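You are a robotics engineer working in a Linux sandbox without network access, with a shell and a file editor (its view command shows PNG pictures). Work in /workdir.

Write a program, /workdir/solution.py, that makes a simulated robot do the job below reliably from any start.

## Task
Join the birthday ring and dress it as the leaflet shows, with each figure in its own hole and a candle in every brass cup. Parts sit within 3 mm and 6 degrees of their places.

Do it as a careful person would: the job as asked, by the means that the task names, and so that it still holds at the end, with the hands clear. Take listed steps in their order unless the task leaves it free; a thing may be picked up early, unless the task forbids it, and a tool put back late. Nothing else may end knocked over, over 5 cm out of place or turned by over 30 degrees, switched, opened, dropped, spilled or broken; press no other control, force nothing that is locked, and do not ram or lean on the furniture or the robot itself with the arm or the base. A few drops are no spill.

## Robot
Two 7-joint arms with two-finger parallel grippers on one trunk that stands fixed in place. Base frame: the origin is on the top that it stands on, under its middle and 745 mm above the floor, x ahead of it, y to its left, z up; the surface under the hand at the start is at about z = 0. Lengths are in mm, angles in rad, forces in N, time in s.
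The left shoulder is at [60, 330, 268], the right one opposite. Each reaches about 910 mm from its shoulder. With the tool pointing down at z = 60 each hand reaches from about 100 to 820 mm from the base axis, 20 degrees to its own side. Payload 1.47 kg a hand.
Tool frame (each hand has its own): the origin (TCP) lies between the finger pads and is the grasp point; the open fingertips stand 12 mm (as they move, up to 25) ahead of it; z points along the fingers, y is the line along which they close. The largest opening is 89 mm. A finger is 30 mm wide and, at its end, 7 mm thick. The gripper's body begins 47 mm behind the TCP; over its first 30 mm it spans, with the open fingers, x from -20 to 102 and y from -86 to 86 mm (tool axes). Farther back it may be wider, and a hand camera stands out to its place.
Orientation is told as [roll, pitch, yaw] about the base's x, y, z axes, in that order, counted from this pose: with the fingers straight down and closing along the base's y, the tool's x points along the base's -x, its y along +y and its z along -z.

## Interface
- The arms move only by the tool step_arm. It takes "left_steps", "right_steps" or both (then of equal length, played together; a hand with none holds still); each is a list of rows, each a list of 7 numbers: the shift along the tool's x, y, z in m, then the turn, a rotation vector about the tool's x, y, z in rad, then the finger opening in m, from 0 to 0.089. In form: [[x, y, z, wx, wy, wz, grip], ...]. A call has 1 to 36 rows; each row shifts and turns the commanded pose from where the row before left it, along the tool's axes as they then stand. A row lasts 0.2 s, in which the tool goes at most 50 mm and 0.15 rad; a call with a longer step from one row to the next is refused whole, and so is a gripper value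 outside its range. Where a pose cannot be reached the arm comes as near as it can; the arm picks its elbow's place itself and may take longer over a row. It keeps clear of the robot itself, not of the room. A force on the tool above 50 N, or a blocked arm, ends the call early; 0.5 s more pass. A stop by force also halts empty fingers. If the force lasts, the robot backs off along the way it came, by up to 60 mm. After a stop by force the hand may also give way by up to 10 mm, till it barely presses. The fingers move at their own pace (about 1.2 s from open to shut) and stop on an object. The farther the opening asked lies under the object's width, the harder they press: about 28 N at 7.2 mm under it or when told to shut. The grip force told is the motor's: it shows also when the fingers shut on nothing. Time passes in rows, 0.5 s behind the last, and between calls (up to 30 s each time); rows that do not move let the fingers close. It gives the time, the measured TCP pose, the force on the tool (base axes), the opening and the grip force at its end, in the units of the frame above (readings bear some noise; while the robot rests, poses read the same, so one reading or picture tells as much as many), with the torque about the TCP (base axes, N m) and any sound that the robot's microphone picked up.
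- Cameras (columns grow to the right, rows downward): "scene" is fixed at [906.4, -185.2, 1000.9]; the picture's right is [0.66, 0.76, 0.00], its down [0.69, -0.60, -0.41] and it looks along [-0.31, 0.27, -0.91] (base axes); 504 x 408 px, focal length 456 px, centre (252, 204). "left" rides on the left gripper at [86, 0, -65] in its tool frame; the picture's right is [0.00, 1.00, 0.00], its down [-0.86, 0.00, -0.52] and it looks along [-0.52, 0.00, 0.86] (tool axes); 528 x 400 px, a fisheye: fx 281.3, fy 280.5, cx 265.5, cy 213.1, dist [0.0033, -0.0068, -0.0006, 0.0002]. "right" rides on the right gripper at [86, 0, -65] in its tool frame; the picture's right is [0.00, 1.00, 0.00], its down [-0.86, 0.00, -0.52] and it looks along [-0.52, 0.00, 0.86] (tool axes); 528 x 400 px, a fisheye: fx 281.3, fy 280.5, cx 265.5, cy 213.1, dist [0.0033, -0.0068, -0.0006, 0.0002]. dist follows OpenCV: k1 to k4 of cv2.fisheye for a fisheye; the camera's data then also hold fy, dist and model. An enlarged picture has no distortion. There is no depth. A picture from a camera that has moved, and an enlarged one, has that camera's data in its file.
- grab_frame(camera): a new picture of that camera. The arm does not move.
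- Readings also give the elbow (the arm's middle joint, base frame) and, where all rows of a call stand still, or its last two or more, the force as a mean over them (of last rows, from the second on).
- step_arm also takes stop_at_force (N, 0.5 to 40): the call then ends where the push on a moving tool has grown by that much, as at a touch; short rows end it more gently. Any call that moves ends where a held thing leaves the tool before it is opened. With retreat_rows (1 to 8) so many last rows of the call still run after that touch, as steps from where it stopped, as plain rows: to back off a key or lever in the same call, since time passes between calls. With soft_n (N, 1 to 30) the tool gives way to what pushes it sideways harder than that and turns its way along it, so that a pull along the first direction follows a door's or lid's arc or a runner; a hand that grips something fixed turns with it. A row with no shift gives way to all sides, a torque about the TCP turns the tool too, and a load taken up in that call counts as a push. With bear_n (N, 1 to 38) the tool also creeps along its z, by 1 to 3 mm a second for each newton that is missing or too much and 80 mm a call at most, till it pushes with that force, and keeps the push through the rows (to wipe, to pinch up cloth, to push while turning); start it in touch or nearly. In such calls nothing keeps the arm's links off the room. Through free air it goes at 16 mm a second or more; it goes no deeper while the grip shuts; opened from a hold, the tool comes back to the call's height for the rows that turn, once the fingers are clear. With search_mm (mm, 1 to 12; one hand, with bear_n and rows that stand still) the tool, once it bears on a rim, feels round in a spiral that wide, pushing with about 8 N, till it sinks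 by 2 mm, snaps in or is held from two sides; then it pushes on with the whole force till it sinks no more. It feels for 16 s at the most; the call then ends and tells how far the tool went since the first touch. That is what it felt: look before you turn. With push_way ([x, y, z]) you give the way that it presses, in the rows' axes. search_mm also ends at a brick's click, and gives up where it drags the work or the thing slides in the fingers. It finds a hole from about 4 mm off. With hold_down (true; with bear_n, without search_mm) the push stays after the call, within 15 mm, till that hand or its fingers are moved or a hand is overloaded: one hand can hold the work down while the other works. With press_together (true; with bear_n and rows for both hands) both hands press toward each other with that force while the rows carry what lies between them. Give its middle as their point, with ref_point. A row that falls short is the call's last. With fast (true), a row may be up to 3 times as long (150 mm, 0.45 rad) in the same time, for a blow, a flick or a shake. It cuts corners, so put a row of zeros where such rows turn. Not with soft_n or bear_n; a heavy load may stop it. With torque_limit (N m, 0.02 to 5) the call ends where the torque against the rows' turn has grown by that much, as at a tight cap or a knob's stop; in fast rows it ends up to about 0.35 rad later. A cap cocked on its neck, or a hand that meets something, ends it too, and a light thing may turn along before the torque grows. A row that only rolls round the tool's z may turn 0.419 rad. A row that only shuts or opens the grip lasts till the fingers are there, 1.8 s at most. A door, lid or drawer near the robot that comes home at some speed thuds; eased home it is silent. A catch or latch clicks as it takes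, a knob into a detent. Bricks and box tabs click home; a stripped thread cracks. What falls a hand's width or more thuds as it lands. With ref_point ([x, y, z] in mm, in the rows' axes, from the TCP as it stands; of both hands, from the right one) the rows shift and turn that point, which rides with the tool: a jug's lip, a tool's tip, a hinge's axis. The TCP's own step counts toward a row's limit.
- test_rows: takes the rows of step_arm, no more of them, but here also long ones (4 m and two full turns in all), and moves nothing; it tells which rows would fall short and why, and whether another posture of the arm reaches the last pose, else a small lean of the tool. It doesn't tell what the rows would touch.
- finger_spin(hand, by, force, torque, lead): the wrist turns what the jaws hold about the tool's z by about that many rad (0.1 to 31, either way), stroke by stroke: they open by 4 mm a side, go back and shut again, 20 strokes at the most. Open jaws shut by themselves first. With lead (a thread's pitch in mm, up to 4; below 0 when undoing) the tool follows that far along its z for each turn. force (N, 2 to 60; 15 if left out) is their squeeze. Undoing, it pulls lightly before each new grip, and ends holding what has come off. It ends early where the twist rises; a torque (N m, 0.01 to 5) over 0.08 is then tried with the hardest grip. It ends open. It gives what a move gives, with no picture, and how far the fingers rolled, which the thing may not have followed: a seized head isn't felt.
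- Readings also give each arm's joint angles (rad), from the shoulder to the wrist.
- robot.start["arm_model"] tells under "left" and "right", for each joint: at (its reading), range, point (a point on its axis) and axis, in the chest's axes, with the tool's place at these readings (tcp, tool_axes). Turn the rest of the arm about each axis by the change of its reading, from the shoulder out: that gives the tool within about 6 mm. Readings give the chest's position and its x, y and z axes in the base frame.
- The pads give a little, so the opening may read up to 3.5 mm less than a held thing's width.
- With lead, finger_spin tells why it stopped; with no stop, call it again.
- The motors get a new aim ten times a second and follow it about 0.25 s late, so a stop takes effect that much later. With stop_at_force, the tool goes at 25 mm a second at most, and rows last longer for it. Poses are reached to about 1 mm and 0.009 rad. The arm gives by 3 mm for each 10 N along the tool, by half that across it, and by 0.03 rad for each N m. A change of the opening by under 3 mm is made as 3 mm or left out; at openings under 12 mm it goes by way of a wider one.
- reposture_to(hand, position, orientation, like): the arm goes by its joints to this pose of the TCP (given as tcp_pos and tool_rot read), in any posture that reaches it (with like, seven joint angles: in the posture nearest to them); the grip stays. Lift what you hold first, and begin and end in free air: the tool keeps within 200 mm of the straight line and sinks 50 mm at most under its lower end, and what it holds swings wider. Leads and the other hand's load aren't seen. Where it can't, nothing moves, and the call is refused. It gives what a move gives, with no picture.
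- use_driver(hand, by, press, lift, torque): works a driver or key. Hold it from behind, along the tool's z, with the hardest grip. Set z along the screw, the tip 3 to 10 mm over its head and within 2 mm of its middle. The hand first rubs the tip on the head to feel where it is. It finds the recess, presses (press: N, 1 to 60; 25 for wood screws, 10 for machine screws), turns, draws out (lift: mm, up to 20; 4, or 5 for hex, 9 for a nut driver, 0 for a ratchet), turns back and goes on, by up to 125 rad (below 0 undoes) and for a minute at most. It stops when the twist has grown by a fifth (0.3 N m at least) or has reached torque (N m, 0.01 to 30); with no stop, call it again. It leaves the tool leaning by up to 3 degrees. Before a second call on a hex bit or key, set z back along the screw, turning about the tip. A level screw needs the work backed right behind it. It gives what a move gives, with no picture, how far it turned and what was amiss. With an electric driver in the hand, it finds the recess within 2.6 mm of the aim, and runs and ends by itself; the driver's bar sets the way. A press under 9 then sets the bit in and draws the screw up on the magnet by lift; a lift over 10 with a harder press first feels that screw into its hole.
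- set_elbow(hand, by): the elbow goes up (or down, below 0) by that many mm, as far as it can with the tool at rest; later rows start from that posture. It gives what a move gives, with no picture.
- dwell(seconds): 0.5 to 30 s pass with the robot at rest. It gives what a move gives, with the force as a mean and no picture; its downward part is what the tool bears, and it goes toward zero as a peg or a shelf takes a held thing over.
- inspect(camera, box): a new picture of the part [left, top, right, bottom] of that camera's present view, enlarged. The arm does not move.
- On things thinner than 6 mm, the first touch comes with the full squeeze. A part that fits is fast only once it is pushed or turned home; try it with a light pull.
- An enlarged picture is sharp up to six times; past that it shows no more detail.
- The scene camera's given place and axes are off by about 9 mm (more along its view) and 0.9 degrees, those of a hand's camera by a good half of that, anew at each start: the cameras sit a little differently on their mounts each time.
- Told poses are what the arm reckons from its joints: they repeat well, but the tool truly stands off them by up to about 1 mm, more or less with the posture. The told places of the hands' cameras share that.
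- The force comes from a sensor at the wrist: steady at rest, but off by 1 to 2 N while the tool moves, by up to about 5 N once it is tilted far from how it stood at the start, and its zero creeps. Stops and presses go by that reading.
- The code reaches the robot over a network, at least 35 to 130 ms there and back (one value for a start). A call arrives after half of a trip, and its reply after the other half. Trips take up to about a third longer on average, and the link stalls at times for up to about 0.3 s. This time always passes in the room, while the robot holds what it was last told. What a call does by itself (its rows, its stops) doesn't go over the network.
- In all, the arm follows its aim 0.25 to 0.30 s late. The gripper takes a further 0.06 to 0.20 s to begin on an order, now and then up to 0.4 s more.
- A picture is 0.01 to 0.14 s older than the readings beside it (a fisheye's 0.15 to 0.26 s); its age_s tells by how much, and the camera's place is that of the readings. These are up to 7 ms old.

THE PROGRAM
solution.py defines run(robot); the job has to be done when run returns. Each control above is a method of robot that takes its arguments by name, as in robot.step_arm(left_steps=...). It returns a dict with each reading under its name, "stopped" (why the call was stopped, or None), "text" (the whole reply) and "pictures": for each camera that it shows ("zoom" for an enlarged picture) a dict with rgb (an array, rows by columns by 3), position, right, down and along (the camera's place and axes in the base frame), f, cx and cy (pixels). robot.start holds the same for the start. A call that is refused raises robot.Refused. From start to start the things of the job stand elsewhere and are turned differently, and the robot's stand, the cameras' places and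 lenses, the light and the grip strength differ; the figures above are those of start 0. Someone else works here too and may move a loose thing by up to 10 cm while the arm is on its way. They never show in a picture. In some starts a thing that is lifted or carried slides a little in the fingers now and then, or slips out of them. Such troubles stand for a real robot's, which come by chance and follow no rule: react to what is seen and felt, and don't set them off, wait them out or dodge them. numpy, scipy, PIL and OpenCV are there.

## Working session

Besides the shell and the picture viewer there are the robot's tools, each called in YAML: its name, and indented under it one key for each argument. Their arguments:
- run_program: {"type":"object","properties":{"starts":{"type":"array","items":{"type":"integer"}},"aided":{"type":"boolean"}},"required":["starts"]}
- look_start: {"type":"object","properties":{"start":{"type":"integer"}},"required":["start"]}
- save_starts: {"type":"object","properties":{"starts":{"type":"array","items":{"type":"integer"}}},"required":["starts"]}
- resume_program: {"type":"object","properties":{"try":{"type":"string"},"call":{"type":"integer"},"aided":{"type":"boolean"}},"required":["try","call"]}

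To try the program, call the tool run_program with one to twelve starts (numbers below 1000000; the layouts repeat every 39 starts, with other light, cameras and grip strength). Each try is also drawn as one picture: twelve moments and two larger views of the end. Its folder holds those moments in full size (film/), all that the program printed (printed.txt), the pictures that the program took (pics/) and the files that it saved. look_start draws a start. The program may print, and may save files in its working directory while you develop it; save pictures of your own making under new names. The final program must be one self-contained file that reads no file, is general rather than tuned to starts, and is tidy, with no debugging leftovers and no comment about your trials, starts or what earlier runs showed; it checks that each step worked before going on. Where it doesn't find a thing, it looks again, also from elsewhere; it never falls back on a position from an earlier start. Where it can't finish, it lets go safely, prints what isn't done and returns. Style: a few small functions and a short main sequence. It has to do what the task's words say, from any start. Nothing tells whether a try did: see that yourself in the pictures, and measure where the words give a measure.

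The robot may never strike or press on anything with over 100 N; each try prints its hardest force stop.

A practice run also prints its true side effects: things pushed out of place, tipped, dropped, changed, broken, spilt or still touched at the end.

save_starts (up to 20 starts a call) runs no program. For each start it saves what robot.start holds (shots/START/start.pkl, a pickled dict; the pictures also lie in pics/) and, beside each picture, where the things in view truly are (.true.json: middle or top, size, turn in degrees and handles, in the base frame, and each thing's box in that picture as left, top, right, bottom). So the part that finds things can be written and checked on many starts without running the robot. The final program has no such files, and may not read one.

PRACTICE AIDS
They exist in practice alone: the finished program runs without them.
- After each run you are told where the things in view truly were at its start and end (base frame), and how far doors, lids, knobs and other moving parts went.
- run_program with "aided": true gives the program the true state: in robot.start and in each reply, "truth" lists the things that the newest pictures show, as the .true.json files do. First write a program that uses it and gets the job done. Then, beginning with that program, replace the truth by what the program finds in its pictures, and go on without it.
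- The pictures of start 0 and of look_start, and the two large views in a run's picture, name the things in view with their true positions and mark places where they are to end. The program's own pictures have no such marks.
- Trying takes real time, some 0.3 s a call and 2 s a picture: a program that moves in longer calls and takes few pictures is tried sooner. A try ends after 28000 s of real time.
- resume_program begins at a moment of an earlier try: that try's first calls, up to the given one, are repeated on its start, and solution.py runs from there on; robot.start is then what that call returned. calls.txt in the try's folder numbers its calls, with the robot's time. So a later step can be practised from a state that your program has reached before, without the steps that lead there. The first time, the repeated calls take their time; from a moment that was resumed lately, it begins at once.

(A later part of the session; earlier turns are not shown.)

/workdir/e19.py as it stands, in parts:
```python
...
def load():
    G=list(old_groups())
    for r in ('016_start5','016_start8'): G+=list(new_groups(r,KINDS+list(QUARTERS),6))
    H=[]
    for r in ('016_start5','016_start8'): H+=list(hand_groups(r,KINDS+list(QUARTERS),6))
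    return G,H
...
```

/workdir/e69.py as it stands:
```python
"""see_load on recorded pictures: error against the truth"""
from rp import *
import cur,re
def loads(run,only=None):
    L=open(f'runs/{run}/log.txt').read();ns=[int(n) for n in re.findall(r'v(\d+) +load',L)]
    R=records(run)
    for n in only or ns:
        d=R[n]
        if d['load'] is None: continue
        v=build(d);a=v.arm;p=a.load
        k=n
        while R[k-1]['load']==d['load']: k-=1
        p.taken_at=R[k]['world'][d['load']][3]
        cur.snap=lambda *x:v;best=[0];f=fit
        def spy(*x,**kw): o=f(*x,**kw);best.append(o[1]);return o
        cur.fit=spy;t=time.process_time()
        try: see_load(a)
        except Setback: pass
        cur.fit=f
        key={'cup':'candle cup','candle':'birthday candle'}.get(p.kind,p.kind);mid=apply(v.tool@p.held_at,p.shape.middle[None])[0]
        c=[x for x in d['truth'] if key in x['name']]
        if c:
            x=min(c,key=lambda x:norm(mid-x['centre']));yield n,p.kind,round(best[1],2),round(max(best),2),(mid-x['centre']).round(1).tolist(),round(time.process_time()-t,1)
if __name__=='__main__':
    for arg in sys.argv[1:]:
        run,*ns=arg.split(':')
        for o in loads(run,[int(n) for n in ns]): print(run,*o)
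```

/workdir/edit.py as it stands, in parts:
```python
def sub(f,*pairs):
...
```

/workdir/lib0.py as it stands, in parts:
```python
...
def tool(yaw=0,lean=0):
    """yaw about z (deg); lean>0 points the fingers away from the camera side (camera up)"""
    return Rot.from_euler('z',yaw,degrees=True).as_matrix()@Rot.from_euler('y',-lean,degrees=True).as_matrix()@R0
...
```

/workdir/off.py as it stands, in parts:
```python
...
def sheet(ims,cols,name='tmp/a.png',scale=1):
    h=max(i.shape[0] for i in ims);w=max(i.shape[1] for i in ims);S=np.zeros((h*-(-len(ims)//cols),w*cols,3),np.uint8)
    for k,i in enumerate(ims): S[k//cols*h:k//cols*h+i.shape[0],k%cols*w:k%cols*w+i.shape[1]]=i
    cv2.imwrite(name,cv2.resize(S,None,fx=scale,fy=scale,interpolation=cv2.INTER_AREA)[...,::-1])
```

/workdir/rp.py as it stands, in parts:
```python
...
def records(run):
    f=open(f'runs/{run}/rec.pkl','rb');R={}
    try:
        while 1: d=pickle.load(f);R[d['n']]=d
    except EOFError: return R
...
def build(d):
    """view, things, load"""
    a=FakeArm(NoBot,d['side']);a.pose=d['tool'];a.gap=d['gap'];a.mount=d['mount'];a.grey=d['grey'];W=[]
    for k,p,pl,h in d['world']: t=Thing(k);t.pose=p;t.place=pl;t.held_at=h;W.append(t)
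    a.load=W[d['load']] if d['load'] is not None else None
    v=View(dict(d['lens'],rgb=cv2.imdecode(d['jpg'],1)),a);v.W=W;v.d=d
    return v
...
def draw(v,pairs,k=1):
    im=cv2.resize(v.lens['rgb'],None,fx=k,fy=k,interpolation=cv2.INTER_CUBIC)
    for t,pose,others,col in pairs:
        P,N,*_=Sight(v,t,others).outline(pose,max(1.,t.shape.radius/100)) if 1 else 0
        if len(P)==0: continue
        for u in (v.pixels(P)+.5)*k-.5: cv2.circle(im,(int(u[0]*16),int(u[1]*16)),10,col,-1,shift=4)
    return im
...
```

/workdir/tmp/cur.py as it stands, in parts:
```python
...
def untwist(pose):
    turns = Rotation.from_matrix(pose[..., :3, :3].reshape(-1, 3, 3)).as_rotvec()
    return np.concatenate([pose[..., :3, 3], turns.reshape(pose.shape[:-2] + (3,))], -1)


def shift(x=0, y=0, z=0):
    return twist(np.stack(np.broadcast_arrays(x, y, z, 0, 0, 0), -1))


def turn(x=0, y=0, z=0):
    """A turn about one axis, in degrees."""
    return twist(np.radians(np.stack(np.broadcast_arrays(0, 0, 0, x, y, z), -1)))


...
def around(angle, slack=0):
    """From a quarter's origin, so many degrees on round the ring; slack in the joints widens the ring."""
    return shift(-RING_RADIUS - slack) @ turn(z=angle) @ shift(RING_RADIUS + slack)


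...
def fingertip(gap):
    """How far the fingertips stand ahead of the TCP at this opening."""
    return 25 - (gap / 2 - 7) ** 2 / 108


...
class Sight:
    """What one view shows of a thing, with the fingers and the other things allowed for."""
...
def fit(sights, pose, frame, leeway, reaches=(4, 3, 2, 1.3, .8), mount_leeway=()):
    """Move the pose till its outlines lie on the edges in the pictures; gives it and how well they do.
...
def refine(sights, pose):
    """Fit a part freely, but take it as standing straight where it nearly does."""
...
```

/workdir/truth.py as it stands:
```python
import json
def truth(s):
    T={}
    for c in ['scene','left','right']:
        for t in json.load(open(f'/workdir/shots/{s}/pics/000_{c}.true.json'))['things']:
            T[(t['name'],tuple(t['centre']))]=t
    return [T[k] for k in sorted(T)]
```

```bash
cd /workdir && cat src/e_table.py; cat lg.sh; cat dev_trace.py
```

```text
# ----------------------------------------------------------------- the table

def viewpoint(arm, target, distance, earlier, heights):
    """A pose from which the arm's camera sees the target from a new side, if there is one."""
    yaw, lean, off = grid(np.arange(0, 360, 30) + rng.uniform(0, 30), (-20, 0, 20), (8, 18, 28)).T
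    poses = (shift(*target) @ turn(z=yaw) @ turn(y=-lean) @ DOWN @ shift(*-CAMERA[:3, 3])
             @ turn(y=-off) @ shift(z=-distance) @ turn(y=off))
    rays = unit((poses @ CAMERA)[:, :3, 3] - target)
    hidden = heights.clearance(target + rays[:, None] * np.linspace(50, distance, 30)[:, None]) < 0
    cost = abs(lean) / 40 + 3 * np.maximum(.75 - rays[:, 2], 0) + 3 * hidden
    for view in earlier:
        apart = np.degrees(np.arccos((rays @ unit(view.camera[:3, 3] - target)).clip(-1, 1)))
        cost += np.maximum(50 - apart, 0) / 8
    points = apply(poses, hand_points(int(arm.grip), 10))
    cost[(heights.clearance(points) <= 10) | (points[..., 2].min(1) <= 90)] = np.inf
    ways = arm.ways(poses, cost, heights, arm.joints, .3) + arm.ways(poses, cost + 1.8, heights, HOME, .3)
    return min(ways, key=lambda way: way.cost).pose if ways else None


def snap(arm, target=None, radius=None):
    """A picture from the arm's camera; with a radius, an enlarged one of what lies about the target."""
    if not radius:
        return View(arm.robot.grab_frame(camera=arm.side)["pictures"][arm.side], arm)
    arm.hold_still()
    camera, size = arm.pose @ CAMERA, np.array(arm.lens["rgb"].shape[1::-1])
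    half = arm.lens["f"] * np.arctan(radius / norm(target - camera[:3, 3]))
    middle = project(arm.lens, camera, target).clip(0, size)
    box = np.r_[(middle - half).clip(0), (middle + half).clip(0, size)]
    return View(arm.robot.inspect(camera=arm.side, box=box.astype(int).tolist())["pictures"]["zoom"], arm)


class Table:
    """Where everything stands, and the looking that keeps this up to date."""

    def __init__(self, robot):
        self.arms = [Arm(robot, side) for side in ("left", "right")]
        self.board, self.leaflet = Thing("board"), Thing("leaflet")
        self.parts = [Thing(kind) for kind in (*QUARTERS, *FIGURES, *["cup"] * 4, *["candle"] * 4)]
        self.quarters = dict(zip(QUARTERS, self.parts))
        self.green = self.quarters["green"]
        self.green.place = Place("green", "green", np.eye(4), 0)
        self.calibrated, self.setbacks = False, 0

    def known(self, *without):
        things = [self.board, self.leaflet, *self.parts]
        return [thing for thing in things if thing.pose is not None and thing not in without]

    def loose(self, *without):
        return [part for part in self.known(self.board, self.leaflet, *without) if not part.place]

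    def joined(self):
        return [quarter for quarter in self.quarters.values() if quarter.place]

    def unfilled(self):
        return [place for place in PLACES if not any(part.place is place for part in self.parts)]

    def centre(self):
        return (self.green.pose @ shift(-RING_RADIUS, 0, 20))[:3, 3]

    def goal(self, place):
        """Where a part belongs. A quarter aims to close the ring; one between two others shares any misfit."""
        before = self.quarters[place.quarter].pose
        if place.kind not in QUARTERS:
            return before @ place.offset
        count = QUARTERS.index(place.kind) + 1
        after = self.quarters[QUARTERS[count % 4]]
        start = before @ around(45, SLACK)
        end = (after.pose if after.place else self.green.pose @ around(90 * count, SLACK)) @ around(-45, SLACK)
        along = np.degrees(np.arctan2(end[1, 3] - start[1, 3], end[0, 3] - start[0, 3]))
        first, last = (shift(*joint[:3, 3]) @ turn(z=along - 90 + angle) @ around(-angle, SLACK)
                       for joint, angle in ((start, -45), (end, 45)))
        return (first + last) / 2 if after.place else first

    def fills(self, part, pose, place):
        """Whether the part, in this pose, sits in that place."""
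        if part.kind != place.kind or not self.quarters[place.quarter].place:
            return False
        off, middle = inv(self.goal(place)) @ pose, part.shape.middle[None]
        straight = tilt(off) < 6 if part.shape.is_round else tilt(off) < 3 and abs(heading(off)) < 6
        return straight and norm(apply(off, middle) - middle) < 3

    def heights(self, *without):
        return Heights(self.known(*without), floor=270 if self.leaflet.pose is None else 0)

    def sights(self, views, thing, *without):
        return [Sight(view, thing, self.known(thing, *without)) for view in views]

    def rest(self, *arms):
        for arm in arms:
            arm.rest(self.heights())

    def go(self, arm, goal, height=0):
        """Send an arm to hover so high over a goal, with the other one out of its way."""
        self.rest(*[other for other in self.arms if other is not arm])
        arm.travel(shift(z=height) @ goal if arm.load else raised(goal, height), goal, self.heights())

    def look(self, target, distance, count, radius=None, arms=None):
        """Pictures of the target from several sides, by the nearer arm as far as it can."""
        views, heights = [], self.heights()
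        for arm in arms or sorted(self.arms, key=lambda arm: norm(arm.home[:3, 3] - target)):
            while len(views) < count and (pose := viewpoint(arm, target, distance, views, heights)) is not None:
                self.go(arm, pose)
                views.append(snap(arm, target, radius))
        if not views:
            raise Setback("no camera gets a view of the spot")
        return views

    def calibrate(self):
        """Find each camera's true seat by looking at the green quarter."""
        def fit_seat(pose, seat):
            arm.mount = seat
            return *fit(sights, pose, pose, 9 * FLAT, (14, 14, 10, 8, 6, 4, 3, 2, 1, 1, .7, .7),
                        mount_leeway=(6, 6, 10, .012, .012, .012)), arm.mount

        self.find_large_things()
        for arm in self.arms:
            views = [view for distance in (280, 190) for view in self.look(self.green.middle, distance, 2, 90, [arm])]
            sights = self.sights(views, self.green)
            either_way = self.green.pose, self.green.pose @ shift(-12) @ turn(z=180)
            guesses = product(either_way, shift(*grid((-7, 0, 7), (-7, 0, 7)).T))
            self.green.pose, support, arm.mount = surest(fit_seat(*guess) for guess in guesses)
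            if support < SURE:
                arm.mount = np.eye(4)
                raise Setback(f"the {arm.side} camera cannot make out the green quarter")
        self.calibrated = True

    def find_large_things(self):
        """Find the board, the leaflet and the ring from high above."""
        views = []
        self.rest(*self.arms)
        for arm in self.arms:
            self.go(arm, shift(rng.uniform(590, 620), .25 * arm.home[1, 3], 340) @ turn(z=180) @ DOWN)
            views.append(snap(arm))
            if not self.calibrated:
                ahead = views[-1].pixels(grid(range(400, 650, 10), range(-300, 250, 10), [BOARD_TOP]))
                arm.grey = np.median(sample(views[-1].colour, ahead[None])[0], 0)
        x, y = grid(range(340, 740, 20), range(-300, 300, 20)).T
        self.board.pose = search_flat([Sight(view, self.board, []) for view in views], shift(x, y))
        x, y, yaw = grid(range(-360, -140, 20), range(-240, 240, 20), (-20, -10, 0, 10, 20)).T
        self.leaflet.pose = search_flat([Sight(view, self.leaflet, []) for view in views],
                                        self.board.pose @ shift(x, y) @ turn(z=yaw))
        for arm in self.arms:
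            arm.leaflet_edge = apply(self.leaflet.pose @ LEAFLET_LEAN, grid([0], range(-210, 211, 20), [297]))
        if self.green.pose is None:
            self.green.pose = self.board.pose @ shift(z=BOARD_TOP)
        span, frame = 180 // len(self.joined()), shift(*self.centre())
        x, y, yaw = grid(range(-135, 136, 15), range(-135, 136, 15), range(-span, span, 15)).T
        self.shift_ring(search_flat(self.ring_sights(views, *self.parts),
                                    frame @ shift(x, y) @ turn(z=yaw) @ inv(frame) @ self.green.pose))

    def survey(self):
        """Look over the whole table, follow what has moved and find what is missing."""
        self.find_large_things()
        views = []
        for y in (-330, -110, 110, 330):
            views += self.look(apply(self.board.pose, rng.normal([[-10, y, 20]], [30, 20, 0]))[0], 300, 3)
        for part in self.loose():
            pose, sureness = refine(self.sights(views, part), part.pose)
            part.pose = pose if sureness > GOOD else None
        for part in self.parts:
            if part.pose is None:
                self.find(part, views)

    def find(self, part, views):
        for part.pose, sureness in search(self.sights(views, part), self.board.pose, self.leaflet.pose):
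            if sureness > SURE or self.locate(part):
                return
        part.pose = None

    def locate(self, part):
        """Look closely at where a part is thought to be; note what place it fills and tell whether it is there."""
        for _ in range(3):
            aim = part.middle
            sights = self.sights(self.look(aim, 200, 3, part.shape.radius + 45), part)
            part.pose, sureness = surest([refine(sights, part.pose), search_near(sights, aim, 6)])
            if sureness < LIKELY or norm(part.middle - aim) < 20:
                break
        part.place = None
        if sureness > GOOD:
            part.place = next((place for place in self.unfilled() if self.fills(part, part.pose, place)), None)
        else:
            part.pose = None
        for other in self.parts:
            if other.place and not self.quarters[other.place.quarter].place:
                other.place = None
        return sureness > GOOD

    def ring_sights(self, views, *without):
        """Sights of all the joined quarters, each as a part of the green one."""
        members = {quarter: Thing(quarter.kind, quarter.shape.moved(inv(self.green.pose) @ quarter.pose))
                   for quarter in self.joined()}
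        return [Sight(view, member, self.known(quarter, *without))
                for quarter, member in members.items() for view in views]

    def shift_ring(self, green_pose):
        change = green_pose @ inv(self.green.pose)
        for part in self.parts:
            if part.place:
                part.pose = change @ part.pose

    def follow_ring(self, views):
        """The ring lies loose, so every use of it begins with fitting it anew."""
        sights = self.ring_sights(views)
        pose, support = fit(sights, self.green.pose, shift(*self.centre()), 3 * FLAT + [0, 0, .3, 0, 0, 0],
                            (8, 5, 3, 2, 1.3, .8))
        if quality(sights, pose, support) < GOOD:
            raise Setback("the ring is not where it was")
        self.shift_ring(pose)

    def check_ring(self):
        """Measure each joint of the ring, and look whether all that has been put in place is there."""
        views = self.look(self.centre(), 250, 3, 125)
        self.follow_ring(views)
        for quarter in self.joined():
            quarter.pose = fit(self.sights(views, quarter), quarter.pose, quarter.pose, FLAT, (3, 2, 1.3, .8))[0]
        placed = [part for part in self.parts[1:] if part.place]
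        with_candle = [part.place.quarter for part in placed if part.kind == "candle"]
        for part in placed:
            if part.place and not (part.kind == "cup" and part.place.quarter in with_candle):
                part.pose = self.goal(part.place) if part.shape.is_round else part.pose
                pose, sureness = refine(self.sights(views, part), part.pose)
                if not (sureness > GOOD and self.fills(part, pose, part.place) or self.locate(part)):
                    raise Setback(f"the {part} is gone from its place")

    def berths(self, part, rest, near):
        """Poses for a part on this side of the table, with room around it; a lying one points to the table's middle."""
        heights, count = self.heights(part), 3000
        x, y, yaw = rng.uniform([-140, -250, 0], [140, 450, 360], (count, 3)).T * [[1], [np.copysign(1, near[1])], [1]]
        yaw = np.copysign(90, -y) if part.shape.is_round and tilt(rest) > 1 else yaw
        spin = rng.choice([0, 180 * part.shape.is_round], count)
        poses = shift(self.board.pose[0, 3] + x, y) @ turn(z=yaw) @ rest @ turn(z=spin)
        poses[:, 2, 3] += heights.under(poses[:, :3, 3])
        points = apply(poses, np.r_[part.shape.corners[::6], part.shape.cloud[::3]])
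        from_ring = norm((points - self.centre())[..., :2], axis=2).min(1)
        from_edge = ([self.board.pose[0, 3] + 160, 530] - abs(points[..., :2])).min((1, 2))
        room = np.min([heights.room(points).min(1), from_ring - SITE, from_edge], 0)
        hand_room = heights.room(apply(poses, grid([0], [0], (90, 150)))).min(1)
        way = from_ring + norm(poses[:, :3, 3] - near, axis=1) / 2
        faults = way / 10 - np.minimum(room, 45) - np.minimum(hand_room, 45) + rng.uniform(0, 30, count)
        return poses[room > 8][np.argsort(faults[room > 8])[:80]]
#!/bin/bash
# lg.sh run from to : compact log
sed -E "s/stopped: stopped in (row [0-9]+) \((left|right) hand\): the force on the tool changed by as much as was asked[^[]*/touch \1 /; s/step_arm //; s/\{'stop_at_force': ([0-9.]+)\}/g\1/; s/\{'bear_n': ([0-9.]+)\} stopped: None/bear\1/; s/ true tilt / T/; s/, /,/g; s/  +/ /g; s/-0\.0([],])/0\1/g; s/\b0\.0([],])/0\1/g" runs/$1/log.txt | sed -n "${2:-1},${3:-\$}p" | cut -c1-${W:-170}


import pickle, time, traceback, builtins
class Cap(Exception): pass
class D: setbacks=0; best=0; t=0; n=0; table=None; q=0; sup=0; truth=[]; calls=0; depth=0
def r(x,k=1): return np.round(x,k).tolist()
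def log(*a): print(f"{D.t:6.0f} c{D.calls} v{D.n}",*a,file=D.log)
def desc(p): return None if p is None else f"{r(p[:3,3])} t{tilt(p):.0f} h{heading(p):.1f}"
def vs(t,pose=None):
    pose=t.pose if pose is None else pose
    key={'cup':'candle cup','candle':'birthday candle'}.get(t.kind,t.kind)
    c=[x for x in D.truth if key in x['name']]
    if not c or pose is None: return ''
    mid=apply(pose,t.shape.middle[None])[0]; x=min(c,key=lambda x:norm(mid-x['centre']))
    return f"[err {r(mid-x['centre'])} true tilt {x['tilt']}]"
class Spy:
    def __init__(s,rb): s.rb=rb; s.start=rb.start; s.Refused=rb.Refused
    def __getattr__(s,n):
        def f(**k):
            D.calls+=1
            if D.calls>1400 or D.setbacks>6: raise Cap()
            o=getattr(s.rb,n)(**k); D.t=o.get('time',D.t); D.truth=o.get('truth') or D.truth
            if o.get('stopped') or 'bear_n' in k or 'hud' in o.get('text',''):
                side='left' if 'left_steps' in k else 'right'
                log('  ',n,{a:b for a,b in k.items() if a in('bear_n','stop_at_force')},'stopped:',o.get('stopped'),o.get(side+'_tcp_pos'),o.get(side+'_force'),o.get(side+'_finger_gap'),o.get('sound',''))
            return o
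        return f
def safe(f,*a,**k):
    try: return f(*a,**k) if f else None
    except Exception as e: log('shim error',repr(e))
def wrap(owner,name,after=None,before=None):
    g=globals(); f=getattr(owner,name) if owner else g[name]
    def w(*a,**k):
        b=safe(before,*a,**k); t0=time.process_time()
        try: o=f(*a,**k)
        except Setback as e:
            if not hasattr(e,'seen'): e.seen=1; D.setbacks+=1; log('!! SETBACK in',name,e,f'q={D.q:.2f}')
            raise
        D.dt=time.process_time()-t0
        safe(after,o,b,*a,**k)
        return o
    setattr(owner,name,w) if owner else g.__setitem__(name,w)
def rec(v,b,arm,target=None,radius=None):
    D.n+=1; T=D.table; lens={k:x for k,x in v.lens.items() if k!='rgb'}
    jpg=cv2.imencode('.jpg',v.lens['rgb'],[cv2.IMWRITE_JPEG_QUALITY,96,cv2.IMWRITE_JPEG_SAMPLING_FACTOR,cv2.IMWRITE_JPEG_SAMPLING_FACTOR_444])[1]
    things=[T.board,T.leaflet,*T.parts]
    pickle.dump(dict(n=D.n,side=arm.side,lens=lens,jpg=jpg,tool=v.tool,joints=[a.joints for a in T.arms],gap=v.gap,mount=arm.mount,grey=arm.grey,target=target,radius=radius,truth=D.truth,why=[f.name for f in traceback.extract_stack()],
        load=things.index(arm.load) if arm.load else None,world=[(t.kind,t.pose,bool(t.place),t.held_at) for t in things]),D.rec); D.rec.flush()
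def delta(a,b,frame): return r(untwist(inv(frame)@b@inv(a)@frame)*[1,1,1,57.3,57.3,57.3])
wrap(None,'snap',rec)
wrap(None,'quality',lambda o,b,s,p,sup:(setattr(D,'q',o),setattr(D,'sup',sup),setattr(D,'pose',p)))
wrap(None,'surest',lambda o,b,f:setattr(D,'q',o[1]))
wrap(None,'fit',lambda o,b,*a,**k:setattr(D,'best',max(D.best,o[1])))
wrap(None,'refine',lambda o,b,*a:setattr(D,'ref',o))
wrap(Table,'__init__',lambda o,b,T,rb:setattr(D,'table',T))
wrap(Table,'calibrate',lambda o,b,T:log('calibrated',desc(T.green.pose),vs(T.green),[r(untwist(a.mount)*[1,1,1,57,57,57]) for a in T.arms]))
wrap(Table,'find',lambda o,b,T,p,v:log('  find',p.kind,desc(p.pose),vs(p)) if T.surveyed or p.pose is None or tilt(p.pose)>10 else None)
Table.surveyed=False
wrap(Table,'survey',lambda o,b,T:(setattr(T,'surveyed',True),log('survey',f'{D.dt:.0f}s board',desc(T.board.pose),'leaflet',desc(T.leaflet.pose))))
wrap(Table,'locate',lambda o,b,T,p:log('  locate',p.kind,desc(p.pose),f'q={D.q:.2f}',vs(p)))
wrap(Table,'follow_ring',lambda o,b,T,v:log('  ring',len(v),delta(b,T.green.pose,shift(*T.centre())),f'q={D.q:.2f}'),lambda T,v:T.green.pose)
wrap(Table,'fills',lambda o,b,T,p,pose,pl:log('  fills',o,p.kind,pl.quarter,r(apply(inv(T.goal(pl))@pose,p.shape.middle[None])[0]-p.shape.middle),f't{tilt(pose):.0f} h{heading(inv(T.goal(pl))@pose)*(not p.shape.is_round):.1f} q={D.q:.2f}',vs(p,pose)) if p.place and not o or o and (p is D.last or not p.place) else None)
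wrap(None,'press_home',lambda o,b,a,t:log('  pressed',o,r((a.pose-t)[:3,3])))
wrap(None,'draw_round',lambda o,b,T,a,p:log('  draw',p.kind,p.quarter,'skew %.2f'%(inv(T.green.pose@around(180))@T.quarters['red'].pose)[1,3],'moved',r((a.pose-b)[:3,3],2)) if p.kind not in QUARTERS else None,lambda T,a,p:a.pose)
wrap(None,'feel_slide',lambda o,b,a,rim:log('  feel',delta(b,a.load.held_at,shift(z=15))),lambda a,rim:a.load.held_at)
wrap(Arm,'rest',lambda o,b,a,h:log('  rest failed',a.side,r(a.read('joint angles'),2)) if norm((a.pose-a.home)[:3,3])>30 else None)
wrap(Table,'check_ring'); wrap(Table,'look'); wrap(Arm,'travel'); wrap(Arm,'step')
wrap(Arm,'move',lambda o,b,a,w,**k:log('   fell short',a.side,r(untwist(inv(a.pose)@w[-1]),2),r(a.read('joint angles'),2)) if o=='it fell short' else None)
wrap(None,'advance',None,lambda T,p:log('== advance',p.kind,p.quarter))
def planned(o,b,T,p,s,g,limit=np.inf):
    if not o.arm: return log('  no plan',p.kind,len(g),f'limit {limit:.0f} {D.dt:.0f}s')
    h=o.held_at
    log('  plan',p.kind,len(g),o.arm.side,f'cost {o.cost:.1f} lean {tilt(o.tool@DOWN):.0f} phi {np.degrees(np.arctan2(h[0,2],-h[2,2])):.0f} w{o.width:.1f} d{(inv(h)@shift(z=fingertip(o.width)))[:3,3].round()} {D.dt:.0f}s')
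wrap(None,'best_plan',planned)
wrap(None,'take',lambda o,b,T,p,pl:(setattr(D,'last',p),log('  took',p.kind,delta(b,D.pose,centred(p.shape,b)),f'q={D.q:.2f} gap',pl.arm.read('finger_gap'))),lambda T,p,pl:p.pose)
wrap(None,'see_load',lambda o,b,a:log('  load',delta(b,a.load.held_at,shift(z=15)),f's={D.best:.2f} gap',a.read('finger_gap'),vs(a.load,a.pose@a.load.held_at)),lambda a:(setattr(D,'best',0),a.load.held_at)[1])
wrap(None,'line_up',lambda o,b,T,a,p:log('  lined up',r(o[:3,3]),f'lean {tilt(o@DOWN):.0f}',r(a.read('joint angles'))))
for n in ('insert','set_down','best_tool','move_aside','put_away'): wrap(None,n,None,(lambda n:lambda *a,**k:log('  ',n) if n not in('insert','best_tool') else None)(n))
_run=run
def run(robot):
    D.log=open('log.txt','w',buffering=1); D.rec=open('rec.pkl','wb'); D.last=None; cv2.setNumThreads(1)
    try: _run(Spy(robot))
    except Cap: log('CAPPED')
    except Exception: log('CRASH',traceback.format_exc())
    log('END',f'cpu {time.process_time():.0f}s')
```

```bash
cd /workdir && cat rp.py edit.py && cat cur.py 2>/dev/null | head -5; time python e69.py 037_start488:35:37:39:41 037_start472:102 025_start135:79:81; ls runs | tail -40; df -h . | tail -1
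```

```text
"""replay helpers for rec.pkl"""
from off import *
def records(run):
    f=open(f'runs/{run}/rec.pkl','rb');R={}
    try:
        while 1: d=pickle.load(f);R[d['n']]=d
    except EOFError: return R
ST=pickle.load(open('shots/0/start.pkl','rb'))
class NoBot: start=ST
def build(d):
    """view, things, load"""
    a=FakeArm(NoBot,d['side']);a.pose=d['tool'];a.gap=d['gap'];a.mount=d['mount'];a.grey=d['grey'];W=[]
    for k,p,pl,h in d['world']: t=Thing(k);t.pose=p;t.place=pl;t.held_at=h;W.append(t)
    a.load=W[d['load']] if d['load'] is not None else None
    v=View(dict(d['lens'],rgb=cv2.imdecode(d['jpg'],1)),a);v.W=W;v.d=d
    return v
def known(v,*wo): return [t for t in v.W if t.pose is not None and t not in wo]
def draw(v,pairs,k=1):
    im=cv2.resize(v.lens['rgb'],None,fx=k,fy=k,interpolation=cv2.INTER_CUBIC)
    for t,pose,others,col in pairs:
        P,N,*_=Sight(v,t,others).outline(pose,max(1.,t.shape.radius/100)) if 1 else 0
        if len(P)==0: continue
        for u in (v.pixels(P)+.5)*k-.5: cv2.circle(im,(int(u[0]*16),int(u[1]*16)),10,col,-1,shift=4)
    return im
MAG=(255,0,255);CY=(0,255,255)
def show(run,ns,cols=3,scale=1,k=1):
    R=records(run);ims=[]
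    for n in ns:
        v=build(R[n]);pairs=[(t,t.pose,known(v,t),MAG) for t in known(v) if v.shows(t.middle) or t.shape.radius>60]
        if v.load: pairs.append((v.load,v.tool@v.load.held_at,[],CY))
        im=draw(v,pairs,k);cv2.putText(im,str(n),(5,20),0,.7,(255,255,255),2);ims.append(im)
    sheet(ims,cols,scale=scale)
if __name__=='__main__': show(sys.argv[1],[int(a) for a in sys.argv[2:]])
def sub(f,*pairs):
    f=f if '.' in f else __import__('glob').glob(f'/workdir/src/{f}_*.py')[0]; s=open(f).read()
    for a,b in zip(pairs[::2],pairs[1::2]):
        if isinstance(a,tuple):
            i=s.index(a[0]);j=s.index(a[1],i) if a[1] else len(s);s=s[:i]+b+s[j:]
        else:
            assert s.count(a)==1,(f,a,s.count(a));s=s.replace(a,b)
    open(f,'w').write(s)
037_start488 35 yellow 0.47 0.49 [-6.9, 0.6, -0.8] 1.5
037_start488 37 yellow 0.3 0.44 [-8.0, 0.1, -1.3] 0.9
037_start488 39 yellow 0.29 0.44 [-7.2, 0.3, -2.1] 0.9
037_start488 41 yellow 0.28 0.44 [-7.9, 0.4, -1.2] 0.9
037_start472 102 blue 0.42 0.45 [6.3, -0.9, 1.7] 0.9
025_start135 79 blue 0.43 0.53 [-3.0, 0.7, 0.4] 0.9
025_start135 81 blue 0.44 0.55 [-3.1, 0.2, 1.0] 0.9
032_start400
032_start401
032_start402
032_start403
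032_start404
032_start405
032_start406
032_start407
032_start408
032_start409
032_start410
032_start411
033_start409
034_start409
035_start412
035_start413
035_start414
035_start415
035_start416
035_start417
035_start418
035_start419
035_start420
035_start421
035_start422
035_start423
036_start409
036_start416
037_start472
037_start475
037_start485
037_start487
037_start488
037_start490
037_start493
037_start495
037_start497
037_start501
037_start503
037_start506
/dev/vda        252G   14G   68G  17% /
real	0m8.235s
user	0m7.835s
sys	0m0.545s
```

```bash
cd /workdir && cat off.py | head -40; cat > e70.py <<'EOF'
from rp import *
ims=[]
for run,n in (('037_start488',35),('037_start472',102),('025_start135',79)):
    R=records(run);v=build(R[n]);im=draw(v,[(v.load,v.tool@v.load.held_at,[],CY)]);ims.append(im)
    x=[x for x in R[n]['truth'] if v.load.kind in x['name']];print(x)
sheet(ims,3,scale=.8)
EOF
python e70.py
```

```text
"""offline helpers"""
import glob,pickle,types,time,sys,subprocess
src=''.join(open(f).read() for f in sorted(glob.glob('/workdir/src/[a-z]_*.py'))); open('/workdir/tmp/cur.py','w').write(src)
sys.path.insert(0,'/workdir/tmp')
from cur import *
from truth import truth
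from known import KNOWN
class FakeArm(Arm):
    pose=None
    def read(s,n): return s.gap
def loadviews(s,pat='runs/01[45]_start%d'):
    st=pickle.load(open(f'shots/{s}/start.pkl','rb')); r=types.SimpleNamespace(start=st); arms={h:FakeArm(r,h) for h in('left','right')}; V=[]
    for tag,side,pic,tool,gap in pickle.load(open(glob.glob(pat%s)[0]+'/views.pkl','rb')):
        a=arms[side];a.pose=tool;a.gap=gap;v=View(pic,a);v.tag=tag;V.append(v)
    return arms,V
STARTS=[0,1,4,7,13,19,26,27,32,38]
def overlay(v,things,k=1):
    im=cv2.resize(v.lens['rgb'],None,fx=k,fy=k,interpolation=cv2.INTER_CUBIC)
    for t in things:
        if t.pose is None: continue
        P,N,*_=Sight(v,t,[]).outline(t.pose,max(1.,t.shape.radius/100))
        for u in (v.pixels(P)+.5)*k-.5: cv2.circle(im,(int(u[0]*16),int(u[1]*16)),6,(255,0,255),-1,shift=4)
    return im
def sheet(ims,cols,name='tmp/a.png',scale=1):
    h=max(i.shape[0] for i in ims);w=max(i.shape[1] for i in ims);S=np.zeros((h*-(-len(ims)//cols),w*cols,3),np.uint8)
    for k,i in enumerate(ims): S[k//cols*h:k//cols*h+i.shape[0],k%cols*w:k%cols*w+i.shape[1]]=i
    cv2.imwrite(name,cv2.resize(S,None,fx=scale,fy=scale,interpolation=cv2.INTER_AREA)[...,::-1])
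[{'name': 'yellow ring quarter', 'centre': [553.0, -221.0, 52.0], 'size': [142.0, 59.0, 20.0], 'yaw': -176.0, 'tilt': 1, 'foot_top_z': [41.0, 62.0]}]
[{'name': 'blue ring quarter', 'centre': [537.0, -79.0, 49.0], 'size': [142.0, 59.0, 20.0], 'yaw': 5.0, 'tilt': 1, 'foot_top_z': [38.0, 60.0]}]
[{'name': 'blue ring quarter', 'centre': [500.0, 21.0, 52.0], 'size': [142.0, 59.0, 20.0], 'yaw': -4.0, 'tilt': 0, 'foot_top_z': [41.0, 62.0]}]
```

View /workdir/tmp/a.png

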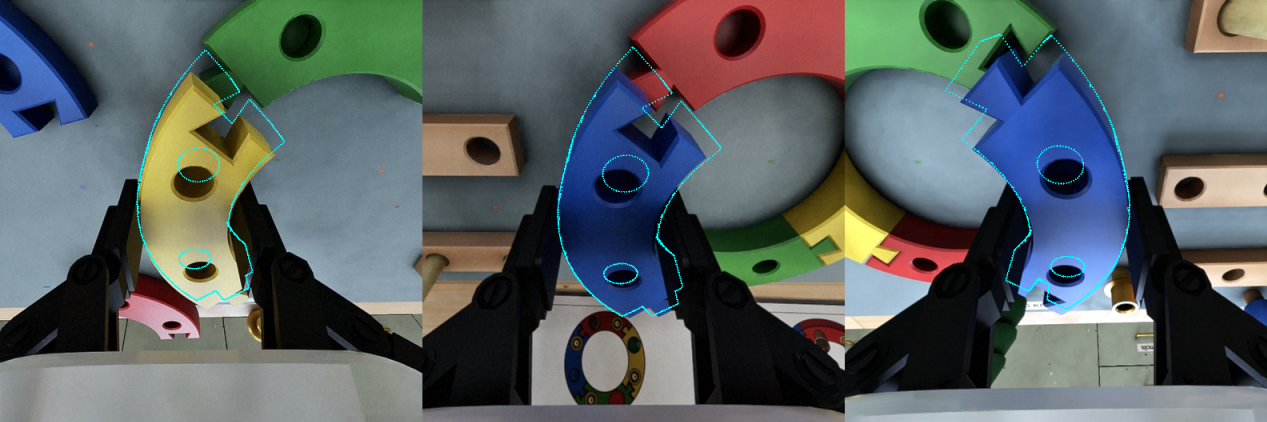

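```bash
cd /workdir && cp -r src tmp/src_037 && python - <<'EOF'
from edit import sub
sub('f','''    guesses = [shift(z=-slide) @ pads @ turn(y=swivel) @ inv(pads) @ as_taken
               for swivel, slide in product((0, -12, 12, -30, 30, -50, 50), (-2, 4, 10))]
''','''    slips = [shift(), shift(-7), shift(7), *turn(y=(-12, 12, -30, 30, -50, 50))]
    guesses = [shift(z=-sag) @ pads @ slip @ inv(pads) @ as_taken for slip, sag in product(slips, (-2, 4, 10))]
''')
EOF
python e69.py 037_start488:35:37:39:41 037_start472:102 025_start135:79:81
```

```text
037_start488 35 yellow 0.47 0.69 [-0.0, 0.6, -0.8] 0.8
037_start488 37 yellow 0.3 0.48 [-8.0, 0.1, -1.3] 1.0
037_start488 39 yellow 0.29 0.48 [-7.2, 0.3, -2.1] 1.0
037_start488 41 yellow 0.28 0.47 [-7.9, 0.4, -1.2] 1.0
037_start472 102 blue 0.42 0.74 [-0.0, -0.5, 0.3] 0.2
025_start135 79 blue 0.43 0.71 [1.6, 0.7, 0.3] 0.3
025_start135 81 blue 0.44 0.72 [1.6, 0.4, 0.3] 0.2
```

```bash
cd /workdir && cat > e70.py <<'EOF'
from rp import *
import cur
ims=[]
for run,n in (('037_start488',35),('037_start488',37),('037_start488',39),('037_start488',41),('037_start472',102),('025_start135',79)):
    R=records(run);d=R[n];v=build(d);p=v.load;k=n
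    while R[k-1]['load']==d['load']: k-=1
    taken=R[k]['world'][d['load']][3]
    S=[Sight(v,p,[])];as_taken=v.tool@taken;pads=v.tool@shift(z=fingertip(v.gap)-7)
    out=[]
    for a in range(-12,13,2):
        g=as_taken@around(a)
        pose,s=fit(S,g,pads,[2,1,2,.02,.1,.02],(6,4,3,2,1.3,.8,.5));out.append((round(s,2),a,pose))
    print(run,n,[(a,s) for s,a,_ in out]);b=max(out,key=lambda o:o[0])
    print('   ',(untwist(inv(pads)@b[2]@inv(as_taken)@pads)*[1,1,1,57,57,57]).round(1), (untwist(inv(as_taken)@b[2])*[1,1,1,57,57,57]).round(1))
    ims.append(draw(v,[(p,b[2],[],CY)]))
sheet(ims,3,scale=.7)
EOF
python e70.py
```

```text
037_start488 35 [(-12, np.float64(0.45)), (-10, np.float64(0.44)), (-8, np.float64(0.43)), (-6, np.float64(0.45)), (-4, np.float64(0.49)), (-2, np.float64(0.52)), (0, np.float64(0.49)), (2, np.float64(0.7)), (4, np.float64(0.72)), (6, np.float64(0.72)), (8, np.float64(0.7)), (10, np.float64(0.65)), (12, np.float64(0.47))]
    [-8.3  0.5 -1.1  0.3 -0.4 -4.5] [-0.4  8.4  1.1  0.4 -0.3  4.5]
037_start488 37 [(-12, np.float64(0.26)), (-10, np.float64(0.34)), (-8, np.float64(0.33)), (-6, np.float64(0.3)), (-4, np.float64(0.35)), (-2, np.float64(0.32)), (0, np.float64(0.34)), (2, np.float64(0.3)), (4, np.float64(0.38)), (6, np.float64(0.4)), (8, np.float64(0.49)), (10, np.float64(0.33)), (12, np.float64(0.35))]
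    [-9.8  0.3 -4.3 -0.4  4.3 -4.6] [-0.3  9.   4.3 -4.3  0.4  4.6]
037_start488 39 [(-12, np.float64(0.24)), (-10, np.float64(0.3)), (-8, np.float64(0.29)), (-6, np.float64(0.25)), (-4, np.float64(0.34)), (-2, np.float64(0.33)), (0, np.float64(0.33)), (2, np.float64(0.32)), (4, np.float64(0.39)), (6, np.float64(0.38)), (8, np.float64(0.49)), (10, np.float64(0.32)), (12, np.float64(0.34))]
    [-9.7  0.3 -4.4 -0.6  5.1 -4.6] [-0.4  8.7  4.4 -5.1  0.6  4.6]
037_start488 41 [(-12, np.float64(0.23)), (-10, np.float64(0.24)), (-8, np.float64(0.27)), (-6, np.float64(0.25)), (-4, np.float64(0.32)), (-2, np.float64(0.32)), (0, np.float64(0.32)), (2, np.float64(0.33)), (4, np.float64(0.36)), (6, np.float64(0.35)), (8, np.float64(0.31)), (10, np.float64(0.33)), (12, np.float64(0.35))]
    [-9.3 -0.2  0.8  0.  -1.4 -3.7] [ 0.2  9.7 -0.8  1.4 -0.   3.7]
037_start472 102 [(-12, np.float64(0.46)), (-10, np.float64(0.42)), (-8, np.float64(0.4)), (-6, np.float64(0.43)), (-4, np.float64(0.5)), (-2, np.float64(0.43)), (0, np.float64(0.44)), (2, np.float64(0.75)), (4, np.float64(0.75)), (6, np.float64(0.75)), (8, np.float64(0.73)), (10, np.float64(0.71)), (12, np.float64(0.42))]
    [-6.8 -0.6  1.2  0.2  0.6 -4.3] [ 0.7  6.8 -1.2 -0.6 -0.2  4.3]
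025_start135 79 [(-12, np.float64(0.37)), (-10, np.float64(0.43)), (-8, np.float64(0.69)), (-6, np.float64(0.71)), (-4, np.float64(0.71)), (-2, np.float64(0.71)), (0, np.float64(0.46)), (2, np.float64(0.43)), (4, np.float64(0.38)), (6, np.float64(0.36)), (8, np.float64(0.38)), (10, np.float64(0.4)), (12, np.float64(0.42))]
    [-5.5  0.2 -0.5 -0.1 -0.4  3.1] [ 0.2 -5.7  0.5 -0.4 -0.1 -3.1]
```

```bash
cd /workdir && nproc && runs="037_start472 037_start475 037_start485 037_start487 037_start488 037_start490 037_start495 037_start497 037_start503 037_start506 036_start409 036_start416 $(ls runs | grep '^025_' | tr '\n' ' ')"; time python e69.py $runs > tmp/load_new.txt 2>tmp/err.txt; tail -3 tmp/err.txt; mv src src_new; cp -r tmp/src_037 src; python e69.py $runs > tmp/load_old.txt 2>tmp/err.txt; rm -r src; mv src_new src; wc -l tmp/load_*.txt; diff <(cut -d']' -f1 tmp/load_old.txt) <(cut -d']' -f1 tmp/load_new.txt) | grep '^[<>]' | head -80
```

```text
2
  437 tmp/load_new.txt
  437 tmp/load_old.txt
  874 total
< 037_start472 102 blue 0.42 0.45 [6.3, -0.9, 1.7
> 037_start472 102 blue 0.42 0.74 [-0.0, -0.5, 0.3
< 037_start488 35 yellow 0.47 0.49 [-6.9, 0.6, -0.8
< 037_start488 37 yellow 0.3 0.44 [-8.0, 0.1, -1.3
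< 037_start488 39 yellow 0.29 0.44 [-7.2, 0.3, -2.1
< 037_start488 41 yellow 0.28 0.44 [-7.9, 0.4, -1.2
> 037_start488 35 yellow 0.47 0.69 [-0.0, 0.6, -0.8
> 037_start488 37 yellow 0.3 0.48 [-8.0, 0.1, -1.3
> 037_start488 39 yellow 0.29 0.48 [-7.2, 0.3, -2.1
> 037_start488 41 yellow 0.28 0.47 [-7.9, 0.4, -1.2
< 037_start503 103 toadstool 0.56 0.7 [-0.3, -0.6, 0.7
> 037_start503 103 toadstool 0.56 0.71 [-0.3, -0.6, 0.7
< 025_start135 79 blue 0.43 0.53 [-3.0, 0.7, 0.4
< 025_start135 81 blue 0.44 0.55 [-3.1, 0.2, 1.0
> 025_start135 79 blue 0.43 0.71 [1.6, 0.7, 0.3
> 025_start135 81 blue 0.44 0.72 [1.6, 0.4, 0.3
real	1m12.899s
user	1m10.840s
sys	0m0.782s
```

```bash
cd /workdir && python - <<'EOF'
import re,numpy as np
for l in open('tmp/load_new.txt'):
    a=l.split('[')[0].split();e=np.array(eval('['+l.split('[')[1].split(']')[0]+']'))
    if np.hypot(*e[:2])>2.2 or abs(e[2])>3 or float(a[4])<.5: print(l.strip())
EOF
grep -h "fills True.*\(yellow\|red\|blue\) \(green\|yellow\|red\) " runs/03[67]_*/log.txt runs/025_*/log.txt | grep -o "q=[0-9.]*" | sort | uniq -c
```

```text
037_start485 159 toadstool 0.52 0.75 [0.6, 3.0, -1.8] 0.5
037_start488 37 yellow 0.3 0.48 [-8.0, 0.1, -1.3] 1.1
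037_start488 39 yellow 0.29 0.48 [-7.2, 0.3, -2.1] 1.1
037_start488 41 yellow 0.28 0.47 [-7.9, 0.4, -1.2] 1.1
037_start488 190 fir 0.6 0.73 [-1.5, 2.0, -0.5] 0.1
037_start490 72 cup 0.53 0.58 [1.8, -1.5, 1.6] 1.6
037_start490 81 cup 0.64 0.65 [2.4, 0.4, -0.3] 0.1
037_start490 99 cup 0.58 0.58 [2.3, -0.5, 0.6] 0.1
037_start490 108 toadstool 0.5 0.69 [2.9, 0.3, 1.2] 0.1
037_start490 110 toadstool 0.47 0.68 [2.8, 0.5, 1.8] 0.1
037_start490 169 candle 0.71 0.73 [1.7, 1.4, -0.7] 0.1
037_start490 178 candle 0.75 0.77 [2.2, -0.7, 1.1] 0.1
037_start506 38 cup 0.61 0.61 [2.4, -0.3, 0.5] 0.1
037_start506 79 cup 0.59 0.63 [2.3, 1.0, -0.3] 0.1
037_start506 81 cup 0.58 0.62 [2.3, 0.7, -0.3] 0.1
037_start506 93 cup 0.66 0.71 [2.4, 1.0, -0.7] 0.1
037_start506 120 toadstool 0.6 0.68 [2.6, 0.6, 0.7] 0.1
037_start506 168 candle 0.78 0.78 [3.1, 0.3, 0.7] 0.1
037_start506 177 candle 0.8 0.8 [2.6, 1.0, 0.8] 0.1
025_start122 71 cup 0.58 0.58 [1.8, 1.7, 0.2] 0.1
025_start122 80 cup 0.66 0.67 [2.2, 1.4, 0.9] 0.1
025_start122 89 cup 0.63 0.63 [2.0, 1.4, 0.3] 0.1
025_start122 149 candle 0.84 0.86 [2.4, 0.3, 0.8] 0.1
025_start122 151 candle 0.84 0.86 [2.2, 0.1, 0.9] 0.1
      1 q=0.67
      1 q=0.80
      1 q=0.81
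      1 q=0.83
      1 q=0.86
      2 q=0.87
      3 q=0.88
      4 q=0.89
      6 q=0.90
     11 q=0.91
     16 q=0.92
     21 q=0.93
      6 q=0.94
      3 q=0.95
```

```bash
cd /workdir && grep -n "fills True.*q=0.67" runs/03[67]_*/log.txt runs/025_*/log.txt | cut -c1-200; W=150 ./lg.sh 037_start488 1 75
```

```text
runs/037_start488/log.txt:41:   429 c157 v45   fills True yellow green [-2.1, 1.6, 0.2] t0 h0.2 q=0.67 [err [-10.5, -1.7, 0.2] true tilt 0]
 84 c36 v10 calibrated [465.9,-150.5,9.0] t0 h-179.7 [err [-0.5,-0.6,0] T0] [[-3.8,-0.6,12.2,0.1,0.4,0],[-2.0,2.8,-3.5,0.2,0.1,0.2]]
 194 c68 v24 find fir [619.3,22.1,19.9] t72 h130.9 [err [-0.9,-0.4,-0.1] T73]
 251 c78 v27 locate gnome [532.4,233.9,15.3] t94 h95.7 q=0.92 [err [-0.9,-0.6,0.9] T94]
 251 c78 v27 find gnome [532.4,233.9,15.3] t94 h95.7 [err [-0.9,-0.6,0.9] T94]
 251 c78 v27 find cup [749.1,-144.3,16.6] t110 h-168.6 [err [-0.5,0.1,-2.3] T111]
 251 c78 v27 find cup [685.6,234.8,15.9] t108 h-88.1 [err [-1.0,-1.6,-2.5] T107]
 251 c78 v27 survey 90s board [576.1,-152.0,0] t0 h0.3 leaflet [371.3,-112.5,0] t0 h3.2
 308 c90 v30 ring 3 [-0.6,0.8,-0.4,0,0,0.2] q=0.91
 308 c90 v30 == advance yellow green
 336 c100 v33 locate yellow [690.9,-449.3,8.1] t0 h131.4 q=0.86 [err [-1.5,1.1,-0.9] T0]
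 336 c100 v33 plan yellow 1 right cost 1.7 lean 0 phi -0 w44.0 d[-1. 0. 5.] 0s
 353 c110 v34 took yellow [0.3,-0.1,0,0,0,0.1] q=0.91 gap 44.9
 362 c114 v35 load [-0.8,0.1,-0.8,0.2,-0.1,1.1] s=0.49 gap 44.5 [err [-6.9,0.5,-0.8] T1]
 364 c116 v36 ring 1 [-0.2,1.1,0.3,0,0,0] q=0.90
 364 c116 v36 lined up [544.2,-227.9,35.9] lean 0 [1.3,0.9,-1.3,2.1,1.0,1.1,2.7]
 369 c118 v36 g4 touch row 14 [544.1,-227.8,45.5] [-0.3,-0.1,1.1] 44.5 
 371 c119 v36 bear7 [544.9,-227.8,45.2] [-1.3,-0.1,6.0] 44.5 
 371 c119 v36 pressed False [0.7,0.1,9.3]
 371 c119 v36 feel [0,0,0,0,0,0]
 375 c123 v37 load [0.4,0.2,0.4,-0.5,0.1,0.7] s=0.44 gap 44.5 [err [-7.8,0.1,-1.2] T9]
 377 c125 v38 ring 1 [0.3,-1.2,0.2,0,0,-0.7] q=0.92
 377 c125 v38 lined up [544.0,-229.2,36.6] lean 0 [1.3,0.8,-1.3,2.1,1.0,1.0,2.7]
 382 c127 v38 g4 touch row 15 [544.8,-229.8,45.9] [0,-0.2,0.6] 44.5 
 384 c128 v38 bear7 [545.0,-229.8,45.8] [-0.4,0.1,5.9] 44.5 
 384 c128 v38 pressed False [1.0,-0.6,9.2]
 384 c128 v38 feel [0,0,0,0,0,0]
 388 c132 v39 load [0.1,-0.1,0.1,0.1,0,0.3] s=0.44 gap 44.5 [err [-7.3,0.3,-2.1] T10]
 390 c134 v40 ring 1 [-0.1,-0.2,0.2,0,0,-0.1] q=0.93
 390 c134 v40 lined up [543.9,-229.2,36.9] lean 0 [1.3,0.8,-1.3,2.1,1.0,1.0,2.7]
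 395 c136 v40 g4 touch row 15 [542.2,-229.1,46.2] [-0.5,-0.1,0.4] 44.5 
 397 c137 v40 bear7 [543.4,-229.5,45.9] [-1.0,0,6.0] 44.5 
 397 c137 v40 pressed False [1.5,-0.3,9.0]
 397 c137 v40 feel [0,0,0,0,0,0]
 401 c141 v41 load [-0.4,-0.1,-0.4,0,0,-0.4] s=0.44 gap 44.5 [err [-7.8,0.4,-1.2] T10]
 403 c143 v42 ring 1 [-0.3,0.1,0.2,0,0,0.1] q=0.92
 403 c143 v42 lined up [543.4,-229.1,36.6] lean 0 [1.3,0.8,-1.3,2.1,0.9,1.0,2.7]
 408 c145 v42 g4 touch row 15 [545.1,-229.4,45.4] [-0.3,-0.2,-0.6] 44.5 
 410 c146 v42 bear7 [545.6,-228.9,37.2] [-0.6,-0.2,1.4] 44.5 
 410 c146 v42 pressed True [0.2,0.2,0.6]
 429 c157 v45 ring 3 [0.4,-1.8,-0.4,0,0,-1.1] q=0.73
 429 c157 v45 fills True yellow green [-2.1,1.6,0.2] t0 h0.2 q=0.67 [err [-10.5,-1.7,0.2] T0]
 429 c157 v45 == advance red yellow
 457 c167 v48 locate red [699.1,-259.9,8.5] t0 h138.4 q=0.87 [err [-0.6,0.3,-0.5] T0]
 457 c167 v48 plan red 1 right cost 1.4 lean 0 phi -0 w44.0 d[-1. 0. 5.] 0s
 472 c175 v49 took red [0.2,0,0,0,0,0.1] q=0.94 gap 44.9
 482 c179 v50 load [-0.3,-0.3,-0.3,-0.2,-0.2,-0.3] s=0.76 gap 44.9 [err [-1.0,0.2,0.7] T1]
 483 c181 v51 ring 1 [-1.0,1.0,0,0,0,0.1] q=0.83
 483 c181 v51 lined up [622.2,-153.8,36.7] lean 0 [1.0,0.8,-0.9,1.7,0.7,1.0,1.5]
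 486 c183 v51 g4 touch row 8 [623.0,-153.9,57.3] [-0.6,-0.2,0.9] 44.9 
 488 c184 v51 bear7 [623.2,-153.5,55.4] [-0.9,0.2,5.8] 44.9 
 488 c184 v51 pressed False [1.0,0.3,18.7]
 488 c184 v51 feel [0,0,0,0,0,0]
 492 c188 v52 load [-0.9,-0.6,0.7,-0.3,2.4,-0.1] s=0.78 gap 44.9 [err [-0.5,1.1,0.1] T2]
 494 c190 v53 ring 1 [0.7,0,0,0,0,0.3] q=0.83
 494 c190 v53 lined up [622.2,-155.0,37.3] lean 2 [1.0,0.8,-0.9,1.7,0.7,1.0,1.5]
 497 c192 v53 g4 touch row 9 [621.8,-155.3,57.0] [-0.7,-0.4,1.0] 44.9 
 499 c193 v53 bear7 [622.5,-154.5,56.0] [-2.7,-0.1,7.1] 44.9 
 501 c194 v53 bear7 [622.6,-154.5,56.0] [-1.0,0.2,6.5] 44.9 
 501 c194 v53 pressed False [0.4,0.5,18.7]
 501 c194 v53 feel [0,0,0,0,0,0]
 505 c198 v54 load [0,0.2,-0.2,-0.1,1.0,0] s=0.78 gap 44.9 [err [-1.2,0.6,-0.5] T1]
 506 c200 v55 ring 1 [0.2,0,0,0,0,0.2] q=0.82
 506 c200 v55 lined up [622.6,-155.0,37.2] lean 3 [1.0,0.8,-0.9,1.7,0.7,1.0,1.4]
 510 c202 v55 g4 touch row 9 [622.9,-156.8,57.1] [-0.6,0.3,0.6] 44.9 
 512 c203 v55 bear7 [623.4,-156.8,56.9] [-1.5,-0.4,6.4] 44.9 
 512 c203 v55 pressed False [0.9,0.2,19.7]
 512 c203 v55 feel [0,0,0,0,0,0]
 516 c207 v56 load [-0.2,0,0.3,0,0.2,0] s=0.78 gap 44.9 [err [-1.2,0.3,0.2] T1]
 517 c209 v57 ring 1 [0.1,0.2,0.1,0,0,0.2] q=0.82
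 517 c209 v57 lined up [622.7,-154.8,37.6] lean 3 [1.0,0.8,-0.8,1.7,0.7,1.0,1.4]
 520 c211 v57 g4 touch row 8 [622.9,-152.5,57.2] [-0.1,-0.1,0.3] 44.9 
 522 c212 v57 bear7 [623.8,-152.0,52.7] [-1.4,0.8,3.9] 45.2 
 522 c212 v57 pressed False [1.0,0.8,15.1]
 522 c212 v57 feel [0,0,0,0,0,0]
 524 c213 v57 !! SETBACK in insert the red quarter does not go into its place q=0.82
```

```bash
cd /workdir && cat > e71.py <<'EOF'
"""quality of the joined quarters in the check_ring views"""
from rp import *
import collections
for run in sys.argv[1:]:
    R=records(run);ns=[n for n in sorted(R) if 'check_ring' in R[n]['why'] and 'locate' not in R[n]['why']]
    groups=[ns[i:i+3] for i in range(0,len(ns)-2,3)];out=[]
    for g in groups:
        if g[2]-g[0]!=2 or g[2]+1 not in R: continue
        V=[build(R[n]) for n in g];W=build(R[g[2]+1]).W
        qs=[]
        for t in W[3:6]:
            if t.place and t.pose is not None:
                qs.append(refine([Sight(v,t,[o for o in W if o is not t and o.pose is not None]) for v in V],t.pose)[1])
        if qs: out.append(round(float(min(qs)),2))
    print(run,out,flush=True)
EOF
python e71.py $(ls runs | grep -E '^(035|037)_' | grep -v -E '493|501')
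```

```text
Traceback (most recent call last):
  File "/workdir/e71.py", line 5, in <module>
    R=records(run);ns=[n for n in sorted(R) if 'check_ring' in R[n]['why'] and 'locate' not in R[n]['why']]
  File "/workdir/rp.py", line 4, in records
    f=open(f'runs/{run}/rec.pkl','rb');R={}
FileNotFoundError: [Errno 2] No such file or directory: 'runs/035_start412/rec.pkl'
```

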